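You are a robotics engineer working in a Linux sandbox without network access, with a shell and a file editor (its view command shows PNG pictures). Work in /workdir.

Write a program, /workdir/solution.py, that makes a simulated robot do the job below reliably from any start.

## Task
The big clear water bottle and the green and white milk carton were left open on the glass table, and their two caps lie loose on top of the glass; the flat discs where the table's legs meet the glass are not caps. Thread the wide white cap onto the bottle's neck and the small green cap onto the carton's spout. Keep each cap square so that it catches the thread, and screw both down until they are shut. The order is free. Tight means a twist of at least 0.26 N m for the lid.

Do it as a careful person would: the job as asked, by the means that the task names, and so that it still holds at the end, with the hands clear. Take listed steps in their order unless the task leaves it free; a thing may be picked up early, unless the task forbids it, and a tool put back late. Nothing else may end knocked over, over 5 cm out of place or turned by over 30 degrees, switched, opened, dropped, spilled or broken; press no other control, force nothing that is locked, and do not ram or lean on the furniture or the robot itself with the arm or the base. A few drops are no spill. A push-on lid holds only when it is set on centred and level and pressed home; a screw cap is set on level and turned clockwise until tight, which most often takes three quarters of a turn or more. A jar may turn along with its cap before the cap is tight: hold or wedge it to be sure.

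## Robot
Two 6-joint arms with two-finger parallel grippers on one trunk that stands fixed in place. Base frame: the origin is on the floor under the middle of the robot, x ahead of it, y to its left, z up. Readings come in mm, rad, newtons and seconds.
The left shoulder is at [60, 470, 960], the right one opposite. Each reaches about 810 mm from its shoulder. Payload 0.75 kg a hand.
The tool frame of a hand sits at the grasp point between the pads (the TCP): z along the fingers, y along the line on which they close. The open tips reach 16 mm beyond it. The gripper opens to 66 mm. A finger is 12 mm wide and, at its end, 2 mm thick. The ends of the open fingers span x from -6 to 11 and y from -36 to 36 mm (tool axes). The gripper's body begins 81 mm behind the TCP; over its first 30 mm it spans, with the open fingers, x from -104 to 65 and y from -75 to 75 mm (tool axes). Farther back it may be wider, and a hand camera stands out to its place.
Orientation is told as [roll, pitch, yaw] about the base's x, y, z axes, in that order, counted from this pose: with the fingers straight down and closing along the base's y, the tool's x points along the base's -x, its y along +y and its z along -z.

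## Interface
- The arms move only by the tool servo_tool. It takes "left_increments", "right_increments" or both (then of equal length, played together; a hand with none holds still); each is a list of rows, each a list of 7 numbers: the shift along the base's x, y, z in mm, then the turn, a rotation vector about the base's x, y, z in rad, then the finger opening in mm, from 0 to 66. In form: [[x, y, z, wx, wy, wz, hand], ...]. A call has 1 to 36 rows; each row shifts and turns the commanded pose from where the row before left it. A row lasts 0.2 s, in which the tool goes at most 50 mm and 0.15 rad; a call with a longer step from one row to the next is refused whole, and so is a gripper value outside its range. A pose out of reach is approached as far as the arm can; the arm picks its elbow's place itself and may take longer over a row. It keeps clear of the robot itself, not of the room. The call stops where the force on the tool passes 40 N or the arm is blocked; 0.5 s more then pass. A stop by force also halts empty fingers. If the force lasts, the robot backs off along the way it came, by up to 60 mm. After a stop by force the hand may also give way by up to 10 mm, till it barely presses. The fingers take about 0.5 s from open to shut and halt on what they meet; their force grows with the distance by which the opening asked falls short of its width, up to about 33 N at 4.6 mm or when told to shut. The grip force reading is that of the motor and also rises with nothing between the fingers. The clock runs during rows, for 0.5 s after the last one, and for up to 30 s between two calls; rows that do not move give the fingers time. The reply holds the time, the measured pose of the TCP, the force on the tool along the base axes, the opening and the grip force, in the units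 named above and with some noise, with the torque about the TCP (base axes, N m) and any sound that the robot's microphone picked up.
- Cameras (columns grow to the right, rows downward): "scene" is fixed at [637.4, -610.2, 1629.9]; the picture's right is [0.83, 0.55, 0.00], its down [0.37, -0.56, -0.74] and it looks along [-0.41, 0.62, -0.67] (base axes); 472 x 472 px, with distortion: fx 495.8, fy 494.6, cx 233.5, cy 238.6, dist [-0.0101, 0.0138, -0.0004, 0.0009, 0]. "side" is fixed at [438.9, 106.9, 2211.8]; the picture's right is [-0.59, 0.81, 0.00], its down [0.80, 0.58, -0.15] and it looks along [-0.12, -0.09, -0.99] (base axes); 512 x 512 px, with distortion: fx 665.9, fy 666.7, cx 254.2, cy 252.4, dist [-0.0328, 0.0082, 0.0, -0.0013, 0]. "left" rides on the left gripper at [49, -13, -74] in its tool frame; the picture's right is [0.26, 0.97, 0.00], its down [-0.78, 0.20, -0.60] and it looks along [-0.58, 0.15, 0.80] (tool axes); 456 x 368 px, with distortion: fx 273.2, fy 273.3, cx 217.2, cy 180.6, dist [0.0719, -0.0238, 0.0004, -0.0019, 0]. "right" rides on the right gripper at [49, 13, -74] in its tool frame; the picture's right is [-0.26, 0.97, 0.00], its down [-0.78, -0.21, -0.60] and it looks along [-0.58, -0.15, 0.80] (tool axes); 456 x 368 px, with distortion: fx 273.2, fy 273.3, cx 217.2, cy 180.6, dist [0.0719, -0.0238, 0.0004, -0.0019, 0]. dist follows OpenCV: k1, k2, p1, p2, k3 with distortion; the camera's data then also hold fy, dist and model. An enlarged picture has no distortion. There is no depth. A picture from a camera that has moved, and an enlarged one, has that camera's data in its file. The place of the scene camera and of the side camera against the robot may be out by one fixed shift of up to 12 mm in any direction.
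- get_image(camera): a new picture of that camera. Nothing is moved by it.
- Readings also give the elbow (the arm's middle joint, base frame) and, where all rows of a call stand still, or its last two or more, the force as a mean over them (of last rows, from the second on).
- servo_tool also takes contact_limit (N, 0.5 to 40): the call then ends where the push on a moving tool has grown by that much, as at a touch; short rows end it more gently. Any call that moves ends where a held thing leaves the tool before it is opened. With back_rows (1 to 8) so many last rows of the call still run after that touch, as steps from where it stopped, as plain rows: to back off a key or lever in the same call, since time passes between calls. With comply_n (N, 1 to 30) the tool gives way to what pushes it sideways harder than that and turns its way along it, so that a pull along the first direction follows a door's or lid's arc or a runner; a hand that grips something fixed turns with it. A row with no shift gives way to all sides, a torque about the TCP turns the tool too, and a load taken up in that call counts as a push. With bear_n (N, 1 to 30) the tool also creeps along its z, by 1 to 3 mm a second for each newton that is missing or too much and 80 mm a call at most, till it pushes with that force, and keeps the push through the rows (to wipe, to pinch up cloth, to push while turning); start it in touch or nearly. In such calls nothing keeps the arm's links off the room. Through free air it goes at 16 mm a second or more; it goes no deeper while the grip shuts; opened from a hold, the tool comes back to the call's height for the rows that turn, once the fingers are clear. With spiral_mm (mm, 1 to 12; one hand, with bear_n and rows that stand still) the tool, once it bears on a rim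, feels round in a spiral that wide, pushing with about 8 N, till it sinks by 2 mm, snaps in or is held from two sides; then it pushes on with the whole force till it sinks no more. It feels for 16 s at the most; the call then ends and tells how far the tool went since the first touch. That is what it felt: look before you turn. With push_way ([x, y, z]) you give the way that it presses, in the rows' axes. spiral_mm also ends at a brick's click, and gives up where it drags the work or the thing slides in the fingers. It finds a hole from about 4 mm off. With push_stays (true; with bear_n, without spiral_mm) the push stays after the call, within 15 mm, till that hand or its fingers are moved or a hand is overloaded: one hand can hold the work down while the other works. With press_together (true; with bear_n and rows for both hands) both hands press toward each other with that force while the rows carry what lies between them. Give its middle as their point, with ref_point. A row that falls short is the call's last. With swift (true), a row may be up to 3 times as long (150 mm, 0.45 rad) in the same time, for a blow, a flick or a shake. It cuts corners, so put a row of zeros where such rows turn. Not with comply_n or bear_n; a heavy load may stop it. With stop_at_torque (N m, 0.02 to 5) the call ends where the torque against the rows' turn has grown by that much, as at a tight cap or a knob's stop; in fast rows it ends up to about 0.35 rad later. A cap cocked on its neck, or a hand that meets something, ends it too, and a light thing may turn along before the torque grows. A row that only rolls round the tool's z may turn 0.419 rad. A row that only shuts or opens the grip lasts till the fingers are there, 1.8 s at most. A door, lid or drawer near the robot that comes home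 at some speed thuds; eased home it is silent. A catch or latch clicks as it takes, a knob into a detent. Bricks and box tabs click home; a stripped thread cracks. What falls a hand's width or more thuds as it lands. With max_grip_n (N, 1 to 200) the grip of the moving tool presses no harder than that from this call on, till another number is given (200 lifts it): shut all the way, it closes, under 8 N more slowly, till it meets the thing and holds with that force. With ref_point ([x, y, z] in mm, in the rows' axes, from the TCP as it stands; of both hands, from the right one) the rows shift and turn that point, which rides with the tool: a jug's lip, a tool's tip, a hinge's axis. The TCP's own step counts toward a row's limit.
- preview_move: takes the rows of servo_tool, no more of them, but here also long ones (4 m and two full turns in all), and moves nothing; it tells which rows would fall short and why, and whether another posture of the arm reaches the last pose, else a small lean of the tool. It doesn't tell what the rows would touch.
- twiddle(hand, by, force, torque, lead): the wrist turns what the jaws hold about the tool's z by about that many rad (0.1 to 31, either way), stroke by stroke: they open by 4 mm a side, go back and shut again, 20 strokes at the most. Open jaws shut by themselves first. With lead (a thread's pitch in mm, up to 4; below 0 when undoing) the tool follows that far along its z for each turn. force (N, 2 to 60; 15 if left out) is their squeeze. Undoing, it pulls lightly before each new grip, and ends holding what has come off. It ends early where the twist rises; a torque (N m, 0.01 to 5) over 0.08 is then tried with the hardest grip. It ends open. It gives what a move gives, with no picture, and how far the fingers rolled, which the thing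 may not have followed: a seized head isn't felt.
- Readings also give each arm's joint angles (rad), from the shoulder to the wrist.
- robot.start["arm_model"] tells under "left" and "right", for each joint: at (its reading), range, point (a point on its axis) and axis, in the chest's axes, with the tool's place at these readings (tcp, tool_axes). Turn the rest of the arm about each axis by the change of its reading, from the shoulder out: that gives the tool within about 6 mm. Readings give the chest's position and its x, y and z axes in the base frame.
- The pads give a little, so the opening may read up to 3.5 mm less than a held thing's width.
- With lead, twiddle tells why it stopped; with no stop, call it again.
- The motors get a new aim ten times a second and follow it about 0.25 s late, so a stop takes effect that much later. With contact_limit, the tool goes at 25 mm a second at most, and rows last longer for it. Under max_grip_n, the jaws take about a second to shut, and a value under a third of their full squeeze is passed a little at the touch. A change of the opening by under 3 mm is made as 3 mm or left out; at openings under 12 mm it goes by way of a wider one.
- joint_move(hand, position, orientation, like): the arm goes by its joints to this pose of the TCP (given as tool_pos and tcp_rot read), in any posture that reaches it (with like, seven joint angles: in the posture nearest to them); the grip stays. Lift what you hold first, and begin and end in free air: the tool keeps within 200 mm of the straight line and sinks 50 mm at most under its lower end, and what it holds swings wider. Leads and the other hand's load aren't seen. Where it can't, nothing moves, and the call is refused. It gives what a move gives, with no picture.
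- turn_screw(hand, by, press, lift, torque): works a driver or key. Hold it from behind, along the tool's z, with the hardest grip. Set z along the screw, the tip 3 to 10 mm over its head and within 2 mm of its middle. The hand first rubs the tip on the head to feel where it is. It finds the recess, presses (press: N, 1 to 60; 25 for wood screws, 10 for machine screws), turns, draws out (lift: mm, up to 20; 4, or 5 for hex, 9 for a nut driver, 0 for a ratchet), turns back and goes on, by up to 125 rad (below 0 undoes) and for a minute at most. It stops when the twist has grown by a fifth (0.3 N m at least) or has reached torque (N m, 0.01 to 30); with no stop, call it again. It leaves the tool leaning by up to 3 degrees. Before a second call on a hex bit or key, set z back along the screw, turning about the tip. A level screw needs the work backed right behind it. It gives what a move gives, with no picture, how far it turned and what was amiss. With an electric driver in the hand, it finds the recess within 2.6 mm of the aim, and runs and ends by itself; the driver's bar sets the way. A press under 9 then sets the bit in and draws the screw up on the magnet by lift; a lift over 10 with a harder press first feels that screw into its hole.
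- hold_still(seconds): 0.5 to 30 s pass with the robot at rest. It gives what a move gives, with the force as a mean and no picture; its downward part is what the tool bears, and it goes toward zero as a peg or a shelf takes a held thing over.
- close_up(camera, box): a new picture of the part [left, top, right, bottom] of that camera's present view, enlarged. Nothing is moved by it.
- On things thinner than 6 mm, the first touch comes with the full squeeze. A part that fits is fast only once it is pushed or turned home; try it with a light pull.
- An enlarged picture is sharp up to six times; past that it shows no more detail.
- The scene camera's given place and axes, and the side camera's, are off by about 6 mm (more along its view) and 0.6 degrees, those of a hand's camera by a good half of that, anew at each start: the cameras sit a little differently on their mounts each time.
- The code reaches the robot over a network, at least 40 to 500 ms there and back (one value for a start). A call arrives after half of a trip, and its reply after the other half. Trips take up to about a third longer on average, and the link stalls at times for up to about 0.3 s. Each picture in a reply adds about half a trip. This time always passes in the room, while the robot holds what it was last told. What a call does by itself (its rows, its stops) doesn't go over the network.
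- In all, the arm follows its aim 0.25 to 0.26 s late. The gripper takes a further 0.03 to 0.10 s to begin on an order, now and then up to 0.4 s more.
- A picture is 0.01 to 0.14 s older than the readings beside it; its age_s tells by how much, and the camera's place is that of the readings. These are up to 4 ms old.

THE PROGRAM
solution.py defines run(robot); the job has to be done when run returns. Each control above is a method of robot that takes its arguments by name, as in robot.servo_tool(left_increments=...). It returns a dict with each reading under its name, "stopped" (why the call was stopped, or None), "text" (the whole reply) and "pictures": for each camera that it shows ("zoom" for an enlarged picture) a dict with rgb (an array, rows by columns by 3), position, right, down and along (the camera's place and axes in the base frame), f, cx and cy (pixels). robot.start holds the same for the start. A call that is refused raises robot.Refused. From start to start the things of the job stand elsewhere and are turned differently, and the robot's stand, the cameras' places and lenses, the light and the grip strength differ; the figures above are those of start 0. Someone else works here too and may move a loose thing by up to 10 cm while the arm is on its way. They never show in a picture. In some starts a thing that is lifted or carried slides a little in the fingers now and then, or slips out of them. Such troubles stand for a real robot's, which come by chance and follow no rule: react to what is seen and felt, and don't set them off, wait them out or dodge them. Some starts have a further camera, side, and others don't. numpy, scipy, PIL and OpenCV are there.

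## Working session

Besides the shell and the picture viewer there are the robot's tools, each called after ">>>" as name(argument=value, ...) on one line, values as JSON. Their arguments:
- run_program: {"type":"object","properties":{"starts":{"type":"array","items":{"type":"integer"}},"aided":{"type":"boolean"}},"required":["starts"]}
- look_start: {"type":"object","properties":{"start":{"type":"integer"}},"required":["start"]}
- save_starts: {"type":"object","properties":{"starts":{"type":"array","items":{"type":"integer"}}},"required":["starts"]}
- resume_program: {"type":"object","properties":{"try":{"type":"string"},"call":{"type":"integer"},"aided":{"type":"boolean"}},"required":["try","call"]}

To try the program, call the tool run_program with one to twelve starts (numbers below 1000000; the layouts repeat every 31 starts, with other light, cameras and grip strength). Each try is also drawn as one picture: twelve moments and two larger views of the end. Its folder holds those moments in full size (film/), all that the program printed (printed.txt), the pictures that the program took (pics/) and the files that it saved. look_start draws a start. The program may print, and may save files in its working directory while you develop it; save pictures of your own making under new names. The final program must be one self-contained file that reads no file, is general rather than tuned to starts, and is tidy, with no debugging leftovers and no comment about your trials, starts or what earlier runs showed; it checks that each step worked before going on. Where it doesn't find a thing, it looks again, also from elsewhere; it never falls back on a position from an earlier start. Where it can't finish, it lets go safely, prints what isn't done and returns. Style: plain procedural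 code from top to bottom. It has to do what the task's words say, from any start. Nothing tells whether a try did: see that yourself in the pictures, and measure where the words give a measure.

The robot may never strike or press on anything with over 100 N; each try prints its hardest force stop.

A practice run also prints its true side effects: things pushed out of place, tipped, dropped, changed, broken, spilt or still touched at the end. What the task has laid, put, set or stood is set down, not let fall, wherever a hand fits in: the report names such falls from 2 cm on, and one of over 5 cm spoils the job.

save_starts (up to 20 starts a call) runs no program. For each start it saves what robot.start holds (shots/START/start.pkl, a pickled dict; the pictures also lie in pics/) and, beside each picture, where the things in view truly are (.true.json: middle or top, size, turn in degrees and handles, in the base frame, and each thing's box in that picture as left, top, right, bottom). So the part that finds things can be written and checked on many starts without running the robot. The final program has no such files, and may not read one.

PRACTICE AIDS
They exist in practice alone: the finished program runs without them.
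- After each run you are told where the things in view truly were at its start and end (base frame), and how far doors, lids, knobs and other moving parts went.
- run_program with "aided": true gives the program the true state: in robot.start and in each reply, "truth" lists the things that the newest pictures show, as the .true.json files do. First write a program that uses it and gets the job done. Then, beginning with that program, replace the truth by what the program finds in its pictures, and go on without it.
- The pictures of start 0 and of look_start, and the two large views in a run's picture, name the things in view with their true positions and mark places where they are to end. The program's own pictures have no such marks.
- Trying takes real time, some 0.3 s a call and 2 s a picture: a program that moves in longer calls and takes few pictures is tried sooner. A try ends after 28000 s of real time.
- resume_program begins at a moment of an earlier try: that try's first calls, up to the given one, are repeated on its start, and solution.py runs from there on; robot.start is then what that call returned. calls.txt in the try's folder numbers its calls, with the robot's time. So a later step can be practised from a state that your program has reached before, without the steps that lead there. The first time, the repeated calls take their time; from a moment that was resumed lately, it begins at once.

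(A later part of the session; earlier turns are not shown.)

```bash
cd /workdir && cat src/3_*.py src/4_*.py src/5_*.py
```

```text
# ---------------------------------------------------------------- calibration of arm and hand camera

def error_effects(arm, angles):
    """For each of the arm's errors, the turn that it gives the camera and the shift that it gives at the base's origin."""
    tool, axes, places = forward(arm, angles + arm["error"][:6])
    turns = np.vstack([axes, tool[:3, :3].T, np.zeros((3, 3))])
    shifts = np.vstack([np.cross(places, axes), np.cross(tool[:3, 3], tool[:3, :3].T), tool[:3, :3].T])
    return turns, shifts


def edge_terms(arm, view, tolerance):
    """For each edge and each axis of the room that it may run along: its miss, the miss's slope by turns, its weight."""
    normals, lengths = view["edges"]
    normals = normals @ true_camera(arm, view["angles"])[:3, :3].T
    edge, way = np.nonzero(np.abs(normals) < tolerance)
    return normals[edge, way], np.cross(normals[edge], np.eye(3)[way]), lengths[edge] / 100


def level_arm(arm):
    """Find the joints' offsets roughly, from the room's straight edges being level or plumb."""
    arm["error"][:] = 0
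    terms = [edge_terms(arm, view, 10 * DEG) for view in arm["views"]]
    miss, length = (np.concatenate([term[k] for term in terms]) for k in (0, 2))
    slope = np.vstack([term[1] @ forward(arm, view["angles"])[1].T for term, view in zip(terms, arm["views"])])
    squares = (slope[:, :, None] * slope[:, None, :]).reshape(-1, 36)
    spread = ERROR_SPREAD[:6]
    offsets = np.random.default_rng(0).normal(size=(300, 6)) * spread
    for noise in np.repeat([1.5, 1.0, 0.7, 0.5, 0.35], 5) * DEG:
        weight = length * np.exp(-0.5 * ((miss + offsets @ slope.T) / noise) ** 2)
        information = (weight @ squares).reshape(-1, 6, 6) + np.diag((noise / spread) ** 2)
        offsets = np.linalg.solve(information, -((weight * miss) @ slope)[..., None])[..., 0]
    arm["error"][:6] = offsets[np.argmax(weight.sum(1) - 0.1 * ((offsets / spread) ** 2).sum(1))]


def calibrate(arm):
    """Fit the joints' offsets, the camera's seat and the places of the marks to all that this hand's camera has seen."""
    count, marks = len(ERROR_SPREAD), arm["marks"]
    for noise in np.array([0.6, 0.45, 0.35, 0.3, 0.3, 0.3]) * DEG:
        information = np.zeros((count + 3 * len(marks),) * 2)
        pull = np.zeros(len(information))
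        information[:count, :count] = np.diag(ERROR_SPREAD ** -2)
        pull[:count] = -arm["error"] / ERROR_SPREAD ** 2
        for view in arm["views"]:
            miss, slope, length = edge_terms(arm, view, 4 * noise)
            weighted = slope.T * length * np.exp(-0.5 * (miss / noise) ** 2) / (0.3 * DEG) ** 2
            turns = error_effects(arm, view["angles"])[0]
            share = turns @ np.linalg.inv(np.eye(3) + weighted @ slope * (0.2 * DEG) ** 2)
            information[:count, :count] += share @ weighted @ slope @ turns.T
            pull[:count] -= share @ weighted @ miss
        for number, mark in enumerate(marks):
            first = count + 3 * number
            information[first:first + 3, first:first + 3] += np.diag([1e-6, 1e-6, 1 / HEIGHT_SPREAD ** 2])
            pull[first + 2] += (mark["shape"]["height"] - mark["place"][2]) / HEIGHT_SPREAD ** 2
            for angles, local, spread in mark["sightings"]:
                camera = true_camera(arm, angles)
                seen = carried(camera, local)
                turns, shifts = error_effects(arm, angles)
                slope = np.zeros((3, len(pull)))
                slope[:, :count], slope[:, first:first + 3] = (np.cross(turns, seen) + shifts).T, -np.eye(3)
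                wobble = 0.3 ** 2 + (0.003 * np.linalg.norm(local)) ** 2
                weight = np.linalg.inv(camera[:3, :3] @ spread @ camera[:3, :3].T + wobble * np.eye(3))
                miss = seen - mark["place"]
                weight = weight / (1 + miss @ weight @ miss / 8)
                information += slope.T @ weight @ slope
                pull -= slope.T @ weight @ miss
        step = np.linalg.solve(information, pull)
        arm["error"] += step[:count]
        for mark, shift in zip(marks, step[count:].reshape(-1, 3)):
            mark["place"] = mark["place"] + shift


def add_sighting(mark, view, fit):
    turn = view["pose"][:3, :3]
    mark["sightings"].append((view["angles"], (fit["centre"] - view["pose"][:3, 3]) @ turn, turn.T @ fit["spread"] @ turn))


# ---------------------------------------------------------------- motion

def clearance(arm, angles, obstacles, opening):
    """The least gap between the arm and the table, the robot's deck and upright prisms."""
    tool, _, places = forward(arm, angles + arm["error"][:6])
    fingers = [(FINGER_BALLS + [0, opening / 2, 0, 0]) * [1, side, 1, 1] for side in (1, -1)]
    balls = np.vstack(fingers + [HAND_BALLS])
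    points = np.vstack([carried(tool, balls[:, :3]), np.linspace(places[4], places[2], 8)])
    radii = np.r_[balls[:, 3], [34] * 8]
    gaps = [np.hypot(np.maximum(points[:, 0] - DECK_FRONT, 0), np.maximum(points[:, 2] - DECK_TOP, 0)) - radii,
            (points[:, 2] - TABLE - radii)[2 * len(FINGER_BALLS):]]
    for place, turn, half, rounding, top in obstacles:
        aside = np.linalg.norm(np.maximum(np.abs((points - place) @ turn[:, :2]) - half, 0), axis=1) - rounding
        gaps.append(np.hypot(np.maximum(aside, 0), np.maximum(points[:, 2] - top, 0)) - radii)
    return np.concatenate(gaps).min()


def room_at(arm, tool, obstacles, opening=WIDE_OPEN):
    """The arm's clearance with the tool at this pose, or minus infinity where it does not reach it."""
    angles = readings_at(arm, tool)
    if np.any(angles < LOWEST) or np.any(angles > HIGHEST):
        return -np.inf
    return clearance(arm, angles, obstacles, opening)


def send(robot, arm, rows, press=0.0, **options):
    """Play rows of six steps with the arm's present opening, in as many calls as they take; tell why they stopped."""
    rows = [[*map(float, row), float(arm["opening"])] for row in rows]
    for first in range(0, len(rows), 36):
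        reply = robot.servo_tool(**{arm["name"] + "_increments": rows[first:first + 36]}, **options)
        arm["press"] = 0.0 if reply["stopped"] else press
        take_readings(arm, reply)
        if reply["stopped"]:
            return reply["stopped"]
    return None


def rows_through(arm, path, press=0.0, rest=2):
    """Rows that take the joints through these readings, with the play taken up wherever a joint turns back."""
    aim, command, rows = arm["angles"], arm["angles"] + arm["lag"] - SAG, []
    way = PRESSING_WAY if press else np.clip(arm["lag"] / PLAY, -1, 1)
    for angles in path:
        moves = np.abs(angles - aim) > (FINEST_PRESSING if press else FINEST)
        way, aim = np.where(moves, 0.9 * np.sign(angles - aim), way), np.where(moves, angles, aim)
        before, command = forward(arm, command)[0], aim + PLAY * way + pressing_lag(arm, aim, press) - SAG
        after = forward(arm, command)[0]
        shift, turn = after[:3, 3] - before[:3, 3], turn_between(before, after)
        parts = int(max(np.linalg.norm(shift) / (15 if press else 49), np.linalg.norm(turn) / 0.147)) + 1
        rows += [np.r_[shift, turn] / parts] * parts
    return rows + [np.zeros(6)] * rest


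def follow(robot, arm, path, press=0.0, rest=2):
    """Take the joints through these readings. Their friction alone can trip the force stop, so it may do so twice."""
    for _ in range(3):
        stopped = send(robot, arm, rows_through(arm, path, press, rest), press)
        if not stopped:
            return
        if arm["held"] and arm["width"] < arm["held"]["width"] - 5:
            raise Trouble("the cap slipped out of the fingers")
        path = path[np.argmin(np.linalg.norm(np.array(path) - arm["angles"], axis=1)):]
    raise Trouble(f"the {arm['name']} arm was stopped: {stopped}")


def joint_line(arm, start, end):
    """Readings from the start to the end in even steps that fit in a row."""
    tools = [forward(arm, angles)[0] for angles in np.linspace(start, end, 7)]
    rows = max(max(np.linalg.norm(b[:3, 3] - a[:3, 3]) / 40, np.linalg.norm(turn_between(a, b)) / 0.135) for a, b in zip(tools, tools[1:]))
    return list(np.linspace(start, end, int(6 * rows) + 2)[1:])


def straight_line(arm, start, end, step):
    """Readings that take the tool straight from one true pose to another."""
    shift, turn = end[:3, 3] - start[:3, 3], turn_between(start, end)
    count = int(max(np.linalg.norm(shift) / step, np.linalg.norm(turn) / 0.1)) + 1
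    return [readings_at(arm, pose(start[:3, 3] + part * shift, rotation(part * turn) @ start[:3, :3]))
            for part in np.linspace(0, 1, count + 1)[1:]]


def move(robot, arm, goal, step=25):
    follow(robot, arm, straight_line(arm, true_tool(arm), goal, step))


def at_height(tool, height):
    """The pose raised to this height, if it is lower."""
    return shifted(tool, UP * max(height - tool[2, 3], 0))


def travel(robot, arm, goal, obstacles):
    """Go up from the table, over the things with the shoulder lifted as far as they ask, and down to the goal."""
    here = true_tool(arm)
    way_out = straight_line(arm, here, at_height(here, ABOVE_CAPS), 25) if here[2, 3] < ABOVE_CAPS else [arm["angles"]]
    entry = at_height(goal, ABOVE_CAPS)
    start, end = way_out[-1], readings_at(arm, entry)
    margin = min(35, clearance(arm, start, obstacles, arm["opening"]), clearance(arm, end, obstacles, arm["opening"])) - 3
    for lift in np.arange(0, 0.7, 0.1):
        raised = np.array([0, -lift, 0, 0, 0, 0])
        across = joint_line(arm, start + raised, end + raised)
        if min(clearance(arm, angles, obstacles, arm["opening"]) for angles in across) > margin:
            break
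    path = way_out + joint_line(arm, start, start + raised) + across + joint_line(arm, end + raised, end)
    follow(robot, arm, path)
    if goal[2, 3] < ABOVE_CAPS:
        settle(robot, arm, entry, 2.0, 15.0)
        move(robot, arm, goal)


def settle(robot, arm, goal, aside, upright):
    """Nudge the tool till it is within these distances of the goal, by the joints with the least play that can do it."""
    tolerance = np.array([aside, aside, upright, DEG, DEG, 2 * DEG])
    for _ in range(8):
        tool, axes, places = forward(arm, arm["angles"] + arm["error"][:6])
        miss = np.r_[goal[:3, 3] - tool[:3, 3], turn_between(tool, goal)] / tolerance
        if max(np.hypot(*miss[:2]), abs(miss[2]), np.hypot(*miss[3:5]), abs(miss[5])) < 1:
            return True
        effects = np.c_[np.cross(axes, tool[:3, 3] - places), axes].T / tolerance[:, None]
        for joints in ([0, 3, 4, 5], [0, 2, 3, 4, 5], [0, 1, 2, 3, 4, 5]):
            step = np.zeros(6)
            step[joints] = np.linalg.lstsq(effects[:, joints], miss, rcond=None)[0]
            if np.abs(effects @ step - miss).max() < 0.7:
                break
        follow(robot, arm, [arm["angles"] + 0.85 * step], rest=1)
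    return False


def set_opening(robot, arm, opening):
    arm["opening"] = opening
    send(robot, arm, [np.zeros(6)] * 3)


# ---------------------------------------------------------------- looking

def look(robot, arm):
    """A new picture of the hand's camera, whose straight edges are kept for the calibration."""
    view = make_view(robot.get_image(camera=arm["name"])["pictures"][arm["name"]], arm)
    arm["views"].append({"angles": view["angles"], "edges": straight_edges(view)})
    return view


def look_closely(robot, arm, place, radius):
    """An enlarged picture of what lies within the radius of a place, or None where that is out of view."""
    whole = dict(arm["lens"], pose=true_camera(arm, arm["angles"]))
    size = np.array(whole["rgb"].shape[1::-1], float)
    middle = project(whole, place)
    if np.any(middle < 0) or np.any(middle > size):
        return None
    half = size / 2 * np.clip(radius * pixel_scale(whole, place) / (size[1] / 2), 1 / 6, 0.95)
    middle = np.clip(middle, half, size - half)
    reply = robot.close_up(camera=arm["name"], box=[int(edge) for edge in np.r_[middle - half, middle + half]])
    return make_view(reply["pictures"]["zoom"], arm)


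def lookout(arm, number):
    x, y, z, lean, roll = LOOKOUTS[number]
    place = (x, y * arm["side"], z)
    return tool_pose(place, bearing(arm, place), lean * DEG, roll * DEG * arm["side"])


def park(robot, arm, obstacles):
    goal = tool_pose(arm["shoulder"] + PARKED, 0, 0)
    if np.linalg.norm(goal[:3, 3] - true_tool(arm)[:3, 3]) > 40:
        travel(robot, arm, goal, obstacles)


def survey(robot, arm, obstacles, count):
    """Pictures of the table from above, with the arm levelled by them."""
    views = []
    for number in range(count):
        travel(robot, arm, lookout(arm, number), obstacles)
        views.append(look(robot, arm))
    if not arm["marks"]:
        level_arm(arm)
    calibrate(arm)
    for view in views:
        view["pose"] = true_camera(arm, view["angles"])
    return views


def measure(robot, arm, shape, guess, span, known_height=False):
    """Fit the shape in an enlarged picture, within `span` mm of the guess; None where it is not there."""
    view = look_closely(robot, arm, guess - 5 * UP, 1.25 * radius_of(shape) + span + 5)
    if view is None:
        return None
    if arm["held"]:
        circles = [(radius + 2, height) for radius, height in arm["held"]["shape"]["outlines"][0][0]]
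        tool = true_tool(arm)
        points = outline(view, carried(tool, arm["held"]["centre"]), tool[:3, :3] @ arm["held"]["axis"], circles)[0]
        cv2.fillConvexPoly(view["free"], project(view, points).astype(np.int32), 0.0)
    rise = 3.0 if known_height else span / 2 + 2
    fit = fit_shape(view, shape, search_near(view, shape, guess, span, rise), height_spread=1.5 if known_height else 10.0)
    fit["view"] = view
    return fit if fit["match"] > 0.4 and fit["seen"] > 0.3 and abs(fit["centre"][2] - guess[2]) < rise + 2 else None


def sight(robot, arm, mark, span):
    """Measure a mark once more and improve the calibration by it; gives the fit, or None where it is not there."""
    fit = measure(robot, arm, mark["shape"], mark["place"], span)
    if fit is None:
        return None
    add_sighting(mark, fit["view"], fit)
    if not any(mark is known for known in arm["marks"]):
        arm["marks"].append(mark)
    calibrate(arm)
    fit["centre"] = carried(true_camera(arm, fit["view"]["angles"]), mark["sightings"][-1][1])
    fit["view"]["pose"] = true_camera(arm, fit["view"]["angles"])
    return fit


def new_mark(shape, place):
    return {"shape": shape, "place": np.array(place, float), "sightings": []}


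def sighting_pose(place, azimuth, lean, roll=0.0):
    """The tool's pose that has this place well in the camera's view, clear of the fingers and of a held cap."""
    tool = tool_pose(place, azimuth, lean, roll)
    return shifted(tool, -tool[:3, :3] @ IN_SIGHT)


def study_neck(robot, arm, shape, guess, obstacles):
    """Look at a neck from several sides, which also shows how the camera sits on the hand."""
    mark = new_mark(shape, guess)
    for least_lean, swing, roll in STUDIES:
        azimuth = bearing(arm, mark["place"]) + swing * DEG
        poses = [sighting_pose(mark["place"], azimuth, lean * DEG, roll * DEG * arm["side"]) for lean in range(least_lean, 70, 5)]
        poses = [tool for tool in poses if room_at(arm, tool, obstacles) > 25]
        if poses:
            travel(robot, arm, poses[0], obstacles)
            look(robot, arm)
            sight(robot, arm, mark, 25 if not mark["sightings"] else 12)
    if len(mark["sightings"]) < 3:
        raise Trouble("the neck was not seen well enough")
    return mark
```

```bash
cd /workdir && cat src/6_*.py src/7_*.py
```

```text
# ---------------------------------------------------------------- planning

def bodies(*jobs):
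    """Upright prisms (place, axes, half side, rounding, top) that cover the vessels; round ones where it is not known how they face."""
    return [(job["place"], np.eye(3), 0, rounding + half * 2 ** 0.5, top) if job["facing"] is None
            else (job["place"], rotation(UP * job["facing"]), half, rounding, top) for job in jobs for half, rounding, top in job["body"]]


def seated_top(job, neck):
    """Where the cap's top is when the cap has dropped over this neck."""
    return neck + UP * (job["rim"] - job["sink"] + job["cap_height"])


def grip_pose(job, top, azimuth, lean):
    """The tool's pose that pinches a level cap with its top here, as low as the fingertips may go."""
    hang = (FINGERTIPS - job["pinch"]) * np.cos(lean) + 6 * abs(np.sin(lean))
    tool = tool_pose(top - UP * (job["cap_height"] - job["tip_gap"] - hang), azimuth, lean)
    return shifted(tool, -job["pinch"] * tool[:3, 2])


def backed_off(tool, distance=BACK_OFF):
    return shifted(tool, -distance * tool[:3, 2])


def pick_room(arm, job, top, azimuth, lean, obstacles):
    """The least clearance on the way down to a cap on the table."""
    grip = grip_pose(job, top, azimuth, lean)
    hover = backed_off(grip)
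    way = [grip] + [at_height(hover, height) for height in np.linspace(hover[2, 3], ABOVE_CAPS, 6)]
    return min(room_at(arm, tool, obstacles, job["opening"]) for tool in way)


def stroke_range(arm, job, tops, lean, obstacles):
    """The first and last azimuth of the longest clockwise stroke with a cap at these places, and the elbow's best bend in it.

    The stroke begins where the elbow is well bent, since the arm makes no fine moves when it is stretched.
    """
    azimuths = bearing(arm, tops[0]) + np.arange(180, -181, -5) * DEG
    free = [all(room_at(arm, grip_pose(job, top, azimuth, lean), obstacles, job["opening"]) > 8 for top in tops) for azimuth in azimuths]
    changes = np.flatnonzero(np.diff(np.r_[0, free, 0])).reshape(-1, 2)
    if not len(changes):
        return 0.0, 0.0, 0.0
    azimuths = azimuths[slice(*changes[np.argmax(changes[:, 1] - changes[:, 0])])]
    elbows = np.array([readings_at(arm, grip_pose(job, tops[0], azimuth, lean))[2] for azimuth in azimuths])
    return azimuths[np.argmax(elbows >= min(EASY_ELBOW, elbows.max() - 0.05))], azimuths[-1], elbows.max()


def seating_range(arm, job, lean, obstacles):
    """The stroke range for a cap that comes from above the mouth down onto the neck."""
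    top = seated_top(job, job["place"])
    return stroke_range(arm, job, [top, top + UP * (job["sink"] + 12)], lean, obstacles)


def plan_pick(arm, job, top, other):
    """The best way to take the cap so that it can be set on the neck: its merit, azimuth and lean."""
    best = (-np.inf, 0.0, 0.0)
    for lean in np.array([0, -10, 15, -20, 20, 25, 30, 35, 40, 45, 50]) * DEG:
        first, last, elbow = seating_range(arm, job, lean, bodies(other))
        if first - last < (CAUGHT if job["light"] else 30 * DEG):
            continue
        azimuths = np.arange(0, 360, 10) * DEG
        rooms = np.array([pick_room(arm, job, top, azimuth, lean, bodies(job, other)) for azimuth in azimuths])
        rooms = np.where(np.isfinite(np.roll(rooms, 1) + np.roll(rooms, -1)), rooms, rooms - 10)
        merit = min(rooms.max(), 18) - abs(lean) / DEG / 5 - 5 * (lean != 0) - 60 * max(EASY_ELBOW + 0.05 - elbow, 0)
        best = max(best, (merit, azimuths[rooms.argmax()], lean))
    return best


def plan_strokes(arm, job, other):
    """The first and last azimuth and the lean of the strokes that turn the seated cap, as upright as the elbow allows."""
    choices = []
    for lean in np.array([0, 15, 20, 25, 30, 35, 40, 45, 50, 55]) * DEG:
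        first, last, elbow = stroke_range(arm, job, [job["place"] + job["rise"] * UP], lean, bodies(other))
        merit = min(elbow, 1.15) + min(first - last, 85 * DEG) / 2 + 0.25 * (lean == 0) - lean / 5
        if first - last >= 30 * DEG:
            choices.append((merit, first, last, lean))
    if not choices:
        raise Trouble("the cap on the neck is out of reach")
    return max(choices)[1:]


# ---------------------------------------------------------------- taking a cap and setting it on

def held_top(arm):
    return carried(true_tool(arm), arm["held"]["centre"])


def cap_pose(arm, top, azimuth):
    """The tool's pose that holds the cap level with its top here."""
    turn = tool_pose(top, azimuth, arm["held"]["lean"])[:3, :3]
    turn = rotation(np.cross(turn @ arm["held"]["axis"], UP)) @ turn
    return pose(top - turn @ arm["held"]["centre"], turn)


def see_held(robot, arm):
    """Check the held cap in a picture, and note where it lies in the fingers.

    The first picture is taken while the cap still stands at its known height, which gives the scale for the later ones.
    """
    held = arm["held"]
    view = look_closely(robot, arm, held_top(arm) - 5 * UP, 1.25 * radius_of(held["shape"]) + 12)
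    tool = true_tool(arm)
    top, axis = carried(tool, held["centre"]), tool[:3, :3] @ held["axis"]
    view["free"][:] = 1
    found = search_near(view, dict(held["shape"], reversed=0.6), top, 7, 2, axis, tool[:3, 1])
    fit = fit_shape(view, held["shape"], found, axis, 0.04)
    if fit["match"] < 0.4 or abs(arm["width"] - held["width"]) > 4:
        raise Trouble("the cap is not in the fingers")
    camera = view["pose"][:3, 3]
    ray, first = fit["centre"] - camera, "scale" not in held
    if first:
        held["scale"] = 1 + np.clip((top[2] - fit["centre"][2]) * ray[2] / (ray[2] ** 2 + 70 ** 2), -0.02, 0.02)
    turned = not first and np.linalg.norm(np.cross(fit["axis"], axis)) > 3 * DEG
    if first or turned or np.linalg.norm(np.cross(top - camera, ray)) > 0.6 * np.linalg.norm(ray):
        held["centre"] = carried(np.linalg.inv(tool), camera + held["scale"] * ray)
    if turned:
        held["axis"] = fit["axis"] @ tool[:3, :3]


def close_in(robot, arm, job, top, grip, lean):
    """Come down the last stretch to the grip's pose, and shut the fingers on the level cap whose top is here.

    Where the fingertips touch down before they are in place, the grip is taken a little higher.
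    """
    move(robot, arm, backed_off(grip, 14), 8)
    settle(robot, arm, backed_off(grip, 10), 1.5, 3.0)
    for rise in (0.0, 2.0, 4.0):
        move(robot, arm, shifted(grip, (rise + 2) * UP), 4)
        if settle(robot, arm, shifted(grip, rise * UP), 0.7, 0.9):
            break
        miss = true_tool(arm)[:3, 3] - grip[:3, 3]
        if np.linalg.norm(miss[:2]) < 1.3 and abs(miss[2]) < rise + 2.5:
            break
    set_opening(robot, arm, 0.0)
    if abs(arm["width"] - job["cap_width"]) > 4:
        raise Trouble("the fingers did not shut on the cap")
    tool = np.linalg.inv(true_tool(arm))
    arm["held"] = {"shape": job["cap"], "width": job["cap_width"], "lean": lean,
                   "centre": carried(tool, top) * [1, 0, 1], "axis": tool[:3, :3] @ UP}


def let_go(robot, arm, job):
    """Ease off, open the fingers and draw them back till they are clear of the cap."""
    if arm["press"] > EASED:
        follow(robot, arm, [arm["angles"]], EASED / 2, 1)
    arm["held"] = None
    set_opening(robot, arm, job["opening"])
    move(robot, arm, backed_off(true_tool(arm), job["cap_height"] + 12), 10)


def hover_over_cap(robot, arm, job, other, guess):
    """Come down before a loose cap, measuring it on the way; gives its top, azimuth and lean, or None where it is no cap."""
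    cap, arm["opening"] = new_mark(job["cap"], guess), job["opening"]
    merit, azimuth, lean = plan_pick(arm, job, guess, other)
    if not np.isfinite(merit):
        return None
    travel(robot, arm, at_height(backed_off(grip_pose(job, guess, azimuth, lean)), ABOVE_CAPS), bodies(job, other))
    look(robot, arm)
    sight(robot, arm, cap, 25)
    for _ in range(3):
        expected = cap["place"]
        move(robot, arm, backed_off(grip_pose(job, expected, azimuth, lean)))
        look(robot, arm)
        fit = sight(robot, arm, cap, 10 if cap["sightings"] else 25)
        if fit is None:
            return None
        if np.linalg.norm(cap["place"] - expected) < 5:
            break
    return along_ray(fit["view"], fit["centre"], cap["place"][2]), azimuth, lean


def fetch_cap(robot, arm, job, other):
    """Take the cap from the table and lift it."""
    found = next(filter(None, (hover_over_cap(robot, arm, job, other, guess) for guess in job["cap_places"])), None)
    if found is None:
        raise Trouble("the cap was not found")
    top, azimuth, lean = found
    job["pick"] = grip_pose(job, top, azimuth, lean)
    close_in(robot, arm, job, top, job["pick"], lean)
    see_held(robot, arm)
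    move(robot, arm, shifted(true_tool(arm), 15 * UP), 8)
    see_held(robot, arm)


def put_back(robot, arm, job, other):
    """Set the held cap down where it was taken from."""
    travel(robot, arm, backed_off(job["pick"]), bodies(job, other))
    move(robot, arm, shifted(job["pick"], 2 * UP), 5)
    let_go(robot, arm, job)


def find_neck(robot, arm, job, other, first, last):
    """Bring the held cap above the neck, at the first of these azimuths if there is room, and measure both anew."""
    views = [sighting_pose(job["place"] + job["rim"] / 3 * UP, azimuth, arm["held"]["lean"]) for azimuth in (first, (first + last) / 2)]
    travel(robot, arm, views[bool(room_at(arm, views[0], bodies(job, other), arm["width"]) < 8)], bodies(job, other))
    see_held(robot, arm)
    fit = measure(robot, arm, job["neck"], job["place"], 10)
    if fit is None:
        raise Trouble("the neck is not where it was")
    job["place"] = along_ray(fit["view"], fit["centre"], job["place"][2])
    if job["boxy"]:
        job["facing"] = square_facing(fit["view"], np.r_[job["place"][:2], BOX_TOP])


def seat_cap(robot, arm, job, azimuth, slack):
    """Feel over the mouth with the level cap; tells whether it has dropped on, to within the slack of its full depth."""
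    on_rim = seated_top(job, job["place"]) + job["sink"] * UP
    move(robot, arm, cap_pose(arm, on_rim + 9 * UP, azimuth), 10)
    for offset in FEELERS:
        aim = on_rim + np.r_[offset, 0.0]
        settle(robot, arm, cap_pose(arm, aim + slack * UP, azimuth), 0.6, 1.2)
        move(robot, arm, cap_pose(arm, aim - 6 * UP, azimuth), 3)
        for _ in range(3):
            if 3 < on_rim[2] - held_top(arm)[2] < job["sink"] - slack:
                start, goal = true_tool(arm), cap_pose(arm, aim - job["sink"] * UP, azimuth)
                follow(robot, arm, straight_line(arm, start, goal, 5), LIGHT_PRESS)
        if on_rim[2] - held_top(arm)[2] > job["sink"] - slack:
            return True
        move(robot, arm, cap_pose(arm, aim + (slack + 0.5) * UP, azimuth), 3)
    move(robot, arm, cap_pose(arm, on_rim + 12 * UP, azimuth), 5)
    return False
```

```bash
cd /workdir && cat src/8_*.py src/9_*.py; cat hooks.py tap.py ed.py rep.py
```

```text
# ---------------------------------------------------------------- screwing

def azimuth_of(arm):
    """The azimuth of the hand, by the line on which its fingers close."""
    closing = true_tool(arm)[:3, 1]
    return np.arctan2(-closing[0], closing[1])


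def twist_of(arm):
    """The clockwise twist that the turning hand gives: what its motors give about the vertical, less their friction."""
    wrist_axis = forward(arm, arm["angles"])[1][4]
    return arm["moment"][2] - FRICTION[5] - FRICTION[4] * abs(wrist_axis[2])


def find_seated_cap(robot, arm, job):
    """Measure the cap on the neck from the open hand, if need be from farther back, and note its place."""
    guess = np.r_[job["place"][:2], job["home"][2] - THREAD_DEPTH * min(job["turned"] / THREAD, 1)]
    for span in (15, 30):
        fit = measure(robot, arm, job["capped"], guess, span, known_height=True)
        if fit is not None:
            job["place"] = fit["centre"]
            return
        move(robot, arm, backed_off(true_tool(arm), 20))
    job["lost"] = True
    raise Trouble("the cap is not seen on the neck")


def regrip(robot, arm, job, other, azimuth, lean):
    """Take the cap on the neck anew, well centred, with the hand at this azimuth and lean."""
    if arm["held"]:
        let_go(robot, arm, job)
    for _ in range(3):
        expected = job["place"]
        hover = backed_off(grip_pose(job, expected + job["rise"] * UP, azimuth, lean), job["cap_height"] + 12)
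        travel(robot, arm, hover, bodies(job, other))
        find_seated_cap(robot, arm, job)
        if np.linalg.norm(job["place"] - expected) < 7:
            break
    close_in(robot, arm, job, job["place"], grip_pose(job, job["place"] + job["rise"] * UP, azimuth, lean), lean)


def seen_turn(robot, arm, job, expected):
    """How far the vessel has turned clockwise since the last look, where a square top shows it; else as expected."""
    middle = np.r_[job["place"][:2], BOX_TOP]
    view = look_closely(robot, arm, middle, 55) if job["boxy"] else None
    before, job["facing"] = job["facing"], view and square_facing(view, middle)
    if before is None or job["facing"] is None:
        return expected
    return expected + wrapped(before - job["facing"] - expected, 90 * DEG)


def turn_step(robot, arm, job, anchor, angle, press):
    """Turn the held cap clockwise about its own axis, and note how much of the turn was the vessel's; gives the hand's turn.

    The upright hand rolls its last joint alone, with the waist and the forearm kept at the anchor.
    """
    before, parts = azimuth_of(arm), np.linspace(0, angle, int(abs(angle) / (4 * DEG)) + 2)[1:]
    if arm["held"]["lean"] == 0:
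        path = [np.where([1, 0, 0, 1, 0, 0], anchor, arm["angles"]) + np.eye(6)[5] * part for part in parts]
    else:
        top = np.r_[job["place"][:2], held_top(arm)[2]]
        path = [readings_at(arm, cap_pose(arm, top, before - part)) for part in parts]
    send(robot, arm, rows_through(arm, path, press, 1), press)
    if arm["width"] < job["cap_width"] - 5:
        raise Trouble("the fingers slipped off the cap")
    made = wrapped(before - azimuth_of(arm))
    if angle:
        strained = press > LIGHT_PRESS and twist_of(arm) > 0.7 * job["shut_twist"]
        along = seen_turn(robot, arm, job, made if angle < 0 else strained * np.clip(job["turned"] + made - THREAD, 0, 1.5 * made))
        job.update(turned=job["turned"] + made - along, along=job["along"] + along, strain=job["strain"] + strained * made)
    return made


def turn_cap(robot, arm, job, angle, press):
    """Turn the held cap by this angle in a few steps."""
    anchor = arm["angles"]
    for steps in range(int(abs(angle) / (36 * DEG)) + 1, 0, -1):
        angle -= turn_step(robot, arm, job, anchor, np.clip(angle / steps, -40 * DEG, 40 * DEG), press)
    job["place"] = np.r_[held_top(arm)[:2], job["place"][2]]


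def hangs_on(robot, arm, job):
    """Lift the held cap a little; tells whether the neck's white ring has come up with it."""
    resting = held_top(arm)[2]
    move(robot, arm, shifted(true_tool(arm), TEST_LIFT * UP), 5)
    top, (radius, depth) = held_top(arm), job["capped"]["outlines"][-1][0][0]
    view = look_closely(robot, arm, top + (depth - TEST_LIFT / 2) * UP, 2 * radius + TEST_LIFT)
    directions = {"white": edge_directions(view, "white", max(0.4 * pixel_scale(view, top), 0.8), NEAR_EDGE)}
    drops = np.arange(-2, top[2] - resting + 3, 0.5)
    ring = {"outlines": [([(radius, depth)], "white", 1)]}
    scores = [outline_scores(view, ring, top - drop * UP, square_grid(np.arange(-3, 3.1, 0.5), *np.eye(3)[:2]), UP, directions).max()
              for drop in drops]
    return drops[np.argmax(scores)] < drops[-1] / 2


def set_down(robot, arm, job):
    """Lower the vessel that hangs on the held cap straight down onto the glass."""
    drop = held_top(arm)[2] - job["place"][2]
    if drop > 6:
        move(robot, arm, shifted(true_tool(arm), (4 - drop) * UP), 4)
    drop = max(held_top(arm)[2] - job["place"][2], 0)
    follow(robot, arm, straight_line(arm, true_tool(arm), shifted(true_tool(arm), -drop * UP), 2), EASED)
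    job["place"] = held_top(arm)


def start_thread(robot, arm, job, other):
    """Set the held cap on the neck and give it its first turn. From then on the job's place is the cap's top.

    A light vessel is lifted by the cap before the fingers open, to prove that the thread has caught.
    """
    first, last, _ = seating_range(arm, job, arm["held"]["lean"], bodies(other))
    if first == last:
        put_back(robot, arm, job, other)
        raise Trouble("the neck cannot be reached with this grip")
    for slack in (2.5, 3.5, 5.0):
        find_neck(robot, arm, job, other, first, last)
        neck = job["place"]
        if not seat_cap(robot, arm, job, first, slack):
            continue
        job.update(seated=True, place=held_top(arm), home=seated_top(job, neck), turned=0.0)
        turn_cap(robot, arm, job, min(first - last, CAUGHT + 10 * DEG if job["light"] else FREE_RUN), LIGHT_PRESS)
        if not job["light"]:
            return
        job["place"] = held_top(arm)
        if hangs_on(robot, arm, job):
            set_down(robot, arm, job)
            return
        job.update(seated=False, place=neck)
    raise Trouble("the cap does not go onto the neck")


def wring(robot, arm, job, room):
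    """Press the vessel hard onto the glass and turn the cap on, by `room` at most, till it has long stood the full twist.

    The press stays within what the fingers hold, and the stroke ends where they slide down the cap all the same.
    """
    anchor, height, most = arm["angles"], held_top(arm)[2], 1.05 * arm["grasp_force"]
    for _ in range(30):
        if held_top(arm)[2] > height + 3:
            move(robot, arm, shifted(true_tool(arm), (height - held_top(arm)[2]) * UP), 3)
        press = min(np.interp(job["strain"], [28 * DEG, 56 * DEG], [HARD_PRESS, HARDEST_PRESS]), most)
        if arm["press"] < 0.9 * press:
            turn_step(robot, arm, job, anchor, 0.0, min(arm["press"] + press / 2, press))
            continue
        room -= turn_step(robot, arm, job, anchor, min(np.clip(THREAD - 15 * DEG - job["turned"], 7 * DEG, 20 * DEG), room), press)
        job["twist"] = max(job["twist"], twist_of(arm) if arm["press"] else 0.0)
        at_end = job["turned"] > THREAD - 3 * DEG
        job["shut"] = job["strain"] > (30 if at_end else 60) * DEG or job["twist"] > job["shut_twist"] + 0.15 + 0.1 * (not at_end)
        if job["shut"] or room < 3 * DEG or held_top(arm)[2] < height - 3.5:
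            break
    job["place"] = np.r_[held_top(arm)[:2], job["place"][2]]


def tighten(robot, arm, job, other):
    """Run the cap down in strokes and wring it shut. The leaning hand wrings while its elbow unbends, which it does smoothly."""
    for _ in range(9):
        if job["shut"]:
            return
        first, last, lean = plan_strokes(arm, job, other)
        if job["turned"] < FREE_RUN - 15 * DEG:
            regrip(robot, arm, job, other, first, lean)
            turn_cap(robot, arm, job, min(first - last, FREE_RUN - job["turned"]), LIGHT_PRESS)
        else:
            first = min(first, max(bearing(arm, job["place"]) + (8 if lean else 40) * DEG, last + 45 * DEG))
            regrip(robot, arm, job, other, first, lean)
            wring(robot, arm, job, min(first - last, 100 * DEG))
    if not job["shut"]:
        raise Trouble("the cap does not get tight")


def leave_as_found(robot, arm, job, other):
    """Turn the vessel back by its tight cap as far as it has turned along, let go, and check its place."""
    for _ in range(3):
        if abs(job["along"]) < 10 * DEG:
            break
        first, last, lean = plan_strokes(arm, job, other)
        if not arm["held"] or (first - azimuth_of(arm)) % (2 * np.pi) < min(job["along"], 30 * DEG):
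            regrip(robot, arm, job, other, max(first - job["along"], last), lean)
        turn_step(robot, arm, job, arm["angles"], 0.0, EASED)
        turn_cap(robot, arm, job, -min(job["along"], (first + 5 * DEG - azimuth_of(arm)) % (2 * np.pi)), EASED)
    if arm["held"]:
        let_go(robot, arm, job)
        find_seated_cap(robot, arm, job)
        job["along"] += seen_turn(robot, arm, job, 0.0)
    if abs(job["along"]) > 20 * DEG:
        raise Trouble("the vessel is not turned back")


# ---------------------------------------------------------------- the job

def find_things(robot, arms, jobs, lookouts):
    """Overlook the table with the left hand, and note where the vessels stand and where the loose caps may lie."""
    known = bodies(*[job for job in jobs if job["place"] is not None])
    park(robot, arms[1], known)
    views = survey(robot, arms[0], known, lookouts)
    for job in jobs:
        if not job["seated"]:
            job["place"], job["facing"] = search_table(views, job["neck"], job["neck"]["height"])[0], None
            job["cap_places"] = search_table(views, job["cap"], job["cap"]["height"])
        elif job.pop("lost", False):
            places = search_table(views, job["capped"], job["place"][2])
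            job["place"] = next((place for place in places if np.linalg.norm(place - job["place"]) < 150), job["place"])


def close_vessel(robot, arms, job, other):
    """Do what is still to be done to shut this vessel."""
    if not job["seated"] and not any(arm["held"] for arm in arms):
        job["arm"] = max(arms, key=lambda arm: plan_pick(arm, job, job["cap_places"][0], other)[0])
    arm = job["arm"]
    park(robot, arms[arm is arms[0]], bodies(job, other))
    if len(arm["views"]) < 3:
        survey(robot, arm, bodies(job, other), 3)
    if not job["seated"]:
        job["place"] = study_neck(robot, arm, job["neck"], job["place"], bodies(job, other))["place"]
        seen_turn(robot, arm, job, 0.0)
        if not arm["held"]:
            fetch_cap(robot, arm, job, other)
        start_thread(robot, arm, job, other)
    tighten(robot, arm, job, other)
    leave_as_found(robot, arm, job, other)


def free_hand(robot, job, other, keep_cap):
    """After a failed step: set down what the hand has lifted, let go and draw back; it may keep a loose cap."""
    arm = job["arm"]
    holds = arm["held"] and abs(arm["width"] - job["cap_width"]) < 4
    if holds and not job["seated"]:
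        move(robot, arm, shifted(true_tool(arm), (job["sink"] + 12) * UP), 5)
        if not keep_cap:
            put_back(robot, arm, job, other)
        return
    if holds:
        set_down(robot, arm, job)
    let_go(robot, arm, job)


def run(robot):
    arms = [make_arm(robot.start, name) for name in ("left", "right")]
    for arm in arms:
        arm["views"].append({"angles": arm["lens"]["angles"], "edges": straight_edges(arm["lens"])})
    jobs = [dict(job, arm=arms[0], place=None, facing=None, seated=False, shut=False, done=False,
                 turned=0.0, along=0.0, strain=0.0, twist=0.0) for job in (CARTON, BOTTLE)]
    lookouts = 3
    for job, other in (jobs, jobs[::-1]):
        for attempt in range(1, ATTEMPTS + 1):
            try:
                if lookouts:
                    find_things(robot, arms, jobs, lookouts)
                lookouts = 0
                close_vessel(robot, arms, job, other)
                job["done"] = True
                break
            except (Trouble, robot.Refused) as trouble:
                print(f"Attempt {attempt} at {job['name']} failed: {trouble}")
                lookouts = len(LOOKOUTS)
                with suppress(Trouble, robot.Refused):
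                    free_hand(robot, job, other, keep_cap=attempt < ATTEMPTS)
    for arm in arms:
        with suppress(Trouble, robot.Refused):
            park(robot, arm, bodies(*[job for job in jobs if job["place"] is not None]))
    for job in jobs:
        if job["done"] and job["twist"] >= TIGHT:
            print(f"Done: {job['name']} is shut, with a twist of {job['twist']:.2f} N m.")
        elif job["shut"] and job["twist"] >= TIGHT:
            print(f"Not done: {job['name']} is tight, but the vessel may not stand as it stood.")
        else:
            print(f"Not done: {job['name']} is {'not tight' if job['seated'] else 'not set on'}.")
"""Development only: prints what the steps of core do."""
import core, numpy as np, cv2, time
from core import *
def hook(R,verbose=True,shots=None):
    def wrap(name,after=None,before=None):
        f=getattr(core,name); f=getattr(f,'plain',f)
        def g(*a,**k):
            if before: before(*a,**k)
            n=R.n; t=time.process_time(); r=f(*a,**k)
            if after: after(r,R.n-n,time.process_time()-t,*a,**k)
            return r
        g.plain=f; setattr(core,name,g)
    out=open('dbg.txt','w',buffering=1)
    def say(*a): print(f'[{R.n}|{R.state["time_s"]:.0f}]',*a,file=out)
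    def both(*a): say(*a); print(*[str(x)[:110] for x in a])
    core.print=both
    def names(job): return ('gc','carton') if job['cap'] is GREEN_CAP else ('wc','bottle')
    zero={}
    def rel(job):
        c,v=names(job)
        if c not in R.truth or v not in R.truth: return f"turned {job['turned']/DEG:.0f} along {job['along']/DEG:.0f}"
        a=R.truth[v]['yaw']-R.truth[c]['yaw']; zero.setdefault(c,a)
        return f"rel {(a-zero[c]+20)%360-20:.0f} turned {job.get('turned',0)/DEG:.0f} along {job['along']/DEG:.0f} "+R.tr(c,v)
    def settle(r,n,t,robot,arm,goal,*a,**k):
        T=true_tool(arm)
        if verbose or not r: say('settle',r,n,T[:3,3]-goal[:3,3],turn_between(goal,T)/DEG)
    wrap('settle',settle)
    last={}
    def fit(r,n,t,view,shape,*a,**k):
        last['fit']=r
        if shots is not None:
            im=view['rgb'].copy(); im[view['free']<0.5]//=2
            for circles,_,_ in shape['outlines']:
                for p in project(view,outline(view,r['centre'],r['axis'],circles,40)[0]): cv2.circle(im,tuple((p*16).astype(int)),20,(255,0,0),-1,cv2.LINE_AA,4)
            cv2.putText(im,f"{R.n} m{r['match']:.2f} s{r['seen']:.2f}",(3,26),0,0.9,(255,255,0),2); shots.append((R.n,cv2.resize(im,None,fx=.5,fy=.5,interpolation=cv2.INTER_AREA)))
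    wrap('fit_shape',fit)
    def measure(r,n,t,robot,arm,shape,guess,span,*a,**k):
        f=last.pop('fit',None)
        say('measure',round(shape.get('height',0)),'ok' if r else 'NO',*([f['centre'].round(1),(f['centre']-guess).round(1),'m%.2f s%.2f'%(f['match'],f['seen'])] if f else []))
    wrap('measure',measure)
    def held(r,n,t,robot,arm):
        f=last.pop('fit'); h=arm['held']; say('held',h['centre'].round(1),h['axis'],'scale %.3f'%h.get('scale',0),'fit',(f['centre']-held_top(arm)).round(1),(f['axis'][:2]/DEG).round(1),'m%.2f'%f['match'],arm['width'],arm['grasp_force'])
    wrap('see_held',held)
    cur={}
    def send(r,n,t,robot,arm,rows,press=0,**k):
        snd=[l for l in R.last['text'].split('\n') if 'sound' in l]
        if r or snd: say('STOP' if r else '',(r or '')[:90],snd)
    wrap('send',send)
    def down(r,n,t,robot,arm,goal,step=25):
        if step==3 and arm['held']: say('  move',(held_top(arm)-seated_top(cur['job'],cur['job']['place'])).round(1),R.tr(*names(cur['job'])))
    wrap('move',down)
    wrap('study_neck',lambda r,n,t,robot,arm,*a:say('neck',r['place'],'err',(arm['error'][:9]/DEG).round(1),arm['error'][9:].round(1)))
    wrap('plan_pick',lambda r,n,t,arm,*a:say('plan',arm['name'],round(r[0],1),round(r[1]/DEG),round(r[2]/DEG)))
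    wrap('find_things',lambda r,n,t,robot,arm,jobs,*a:say('found',[(j['place'].round(),[p[:2].round().tolist() for p in j['cap_places']]) for j in jobs],R.tr('gc','carton','wc','bottle')))
    wrap('close_vessel',None,lambda robot,arms,job,other:cur.update(job=job))
    def seated(r,n,t,robot,arm,job,*a): zero.pop(names(job)[0],None); say('SEATED' if r else 'UNSEATED',rel(job))
    wrap('seat_cap',seated)
    for nm in ('regrip','wring','fetch_cap','hangs_on','set_down','let_go','turn_cap','leave_as_found'):
        wrap(nm,lambda r,n,t,robot,arm,job,*a,nm=nm:say(nm.upper(),'' if r is None else r,job['place'].round(1),'tw %.2f'%job['twist'],rel(job)))
    def grabber(view,shape,guess,span,*a):
        R.fits[R.n]=dict(view={**{k:view[k] for k in ('f','fy','cx','cy','dist','pose','angles')},'png':cv2.imencode('.png',view['rgb'])[1],'mask':cv2.imencode('.png',(view['free']*255).astype(np.uint8))[1]},shape=shape,guess=guess,span=span,a=a,truth=dict(R.truth))
    R.fits={}; wrap('search_near',None,grabber)
    wrap('plan_strokes',lambda r,n,t,*a:say('plan_strokes',np.round(np.array(r)/DEG)))
    wrap('turn_step',lambda r,n,t,robot,arm,job,anchor,angle,press:say('  step %.0f/%.0f press %.0f'%(r/DEG,angle/DEG,press),held_top(arm).round(1),arm['force'].round(),'e%.2f tw %.2f strain %.0f'%(arm['angles'][2],twist_of(arm),job['strain']/DEG),rel(job)))
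    return say,wrap
"""Development only: records the calls of a try, replays them on a resume or offline, prints true states."""
import pickle, os, cv2, numpy as np, copy
np.set_printoptions(precision=2,suppress=True,linewidth=200)
def load(run):
    return pickle.load(open(os.path.join('/workdir/runs',run,'log.pkl'),'rb'))
def full(reply):
    r=dict(reply); r['pictures']={k:(p if 'rgb' in p else dict(p,rgb=cv2.imdecode(p['png'],1))) for k,p in reply.get('pictures',{}).items()}
    return r
class End(BaseException): pass
class Refused(Exception): pass
class Tap:
    def __init__(s,robot=None,replay=None,calls=None):
        s.r=robot; s.old=load(replay) if replay else None
        s.n=0; s.upto=(calls if calls is not None else len(s.old)-1) if replay else 0
        s.start=s.old[0][2] if replay else robot.start
        s.log=[('start',{},s.start)]; s.last=s.start; s.state=s.start
        s.Refused=robot.Refused if robot else Refused; s.truth={}; s.note(s.start)
    def note(s,r):
        for t in r.get('truth',[]):
            n={'big water bottle':'bottle','milk carton':'carton'}.get(t['name']) or (('wc' if max(t['size'])>38 else 'gc') if t['name']=='lid' else None)
            if n: s.truth[n]=t
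    def tr(s,*names):
        return ' '.join(f"{n}{[round(x) for x in t['centre']]} y{t['yaw']:.0f} t{t['tilt']:.0f}" for n in names for t in [s.truth.get(n)] if t)
    def __getattr__(s,name):
        def call(**kw):
            s.n+=1
            if s.n<=s.upto:
                m,k,r=s.old[s.n]
                if m!=name: raise End(f'replay differs at {s.n}: {m} was called, now {name}')
                s.log.append((m,k,r)); r=full(r)
            elif s.r is None: raise End('end of log')
            else:
                r=getattr(s.r,name)(**kw); lean=dict(r)
                lean['pictures']={k:{**{a:b for a,b in p.items() if a!='rgb'},'png':cv2.imencode('.png',p['rgb'])[1]} for k,p in r.get('pictures',{}).items()}
                s.log.append((name,kw,lean))
            s.last=r; s.note(r)
            if 'left_tool_pos' in r: s.state=r
            return r
        return call
    def save(s):
        if s.r is not None: pickle.dump(s.log,open('log.pkl','wb'))
def sub(p,a,b):
    p='/workdir/src/'+[f for f in __import__('os').listdir('/workdir/src') if f.startswith(str(p))][0]
    s=open(p).read(); assert s.count(a)>=1,(p,a); open(p,'w').write(s.replace(a,b))
def func(p,name,new):
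    import re
    p='/workdir/src/'+[f for f in __import__('os').listdir('/workdir/src') if f.startswith(str(p))][0]
    s=open(p).read(); m=re.search(r'^def '+name+r'\(.*?(?=^\n\n(def |# -)|\Z)',s,re.S|re.M); assert m,(p,name)
    open(p,'w').write(s[:m.start()]+(new.strip('\n')+'\n' if new.strip() else '')+s[m.end()+(0 if new.strip() else 2):])
"""usage: rep.py RUNPREFIX -> short report of each try"""
import sys,glob,re
for d in sorted(glob.glob('/workdir/runs/'+sys.argv[1]+'*')):
    L=open(d+('/dbg.txt' if __import__('os').path.exists(d+'/dbg.txt') else '/printed.txt')).read().split('\n'); print('==',d.split('/')[-1]); feel=0
    for l in L:
        if '  move' in l: feel+=1
        m=re.search(r' t(\d+)$',l)
        if 'SEATED' in l: print('  UNSEATED' if 'UNSEATED' in l else '  SEATED','after',(feel+1)//2); feel=0
        elif any(k in l for k in ('STOP',' NO','Attempt','Done','Not done','WRING','Error','HANGS_ON False','sound')) or (m and int(m.group(1))>3 and 'found' not in l): print(' ',l.replace('the force on the tool passed its limit at 40 N (the reading','40N')[:int(sys.argv[2]) if len(sys.argv)>2 else 150])
```

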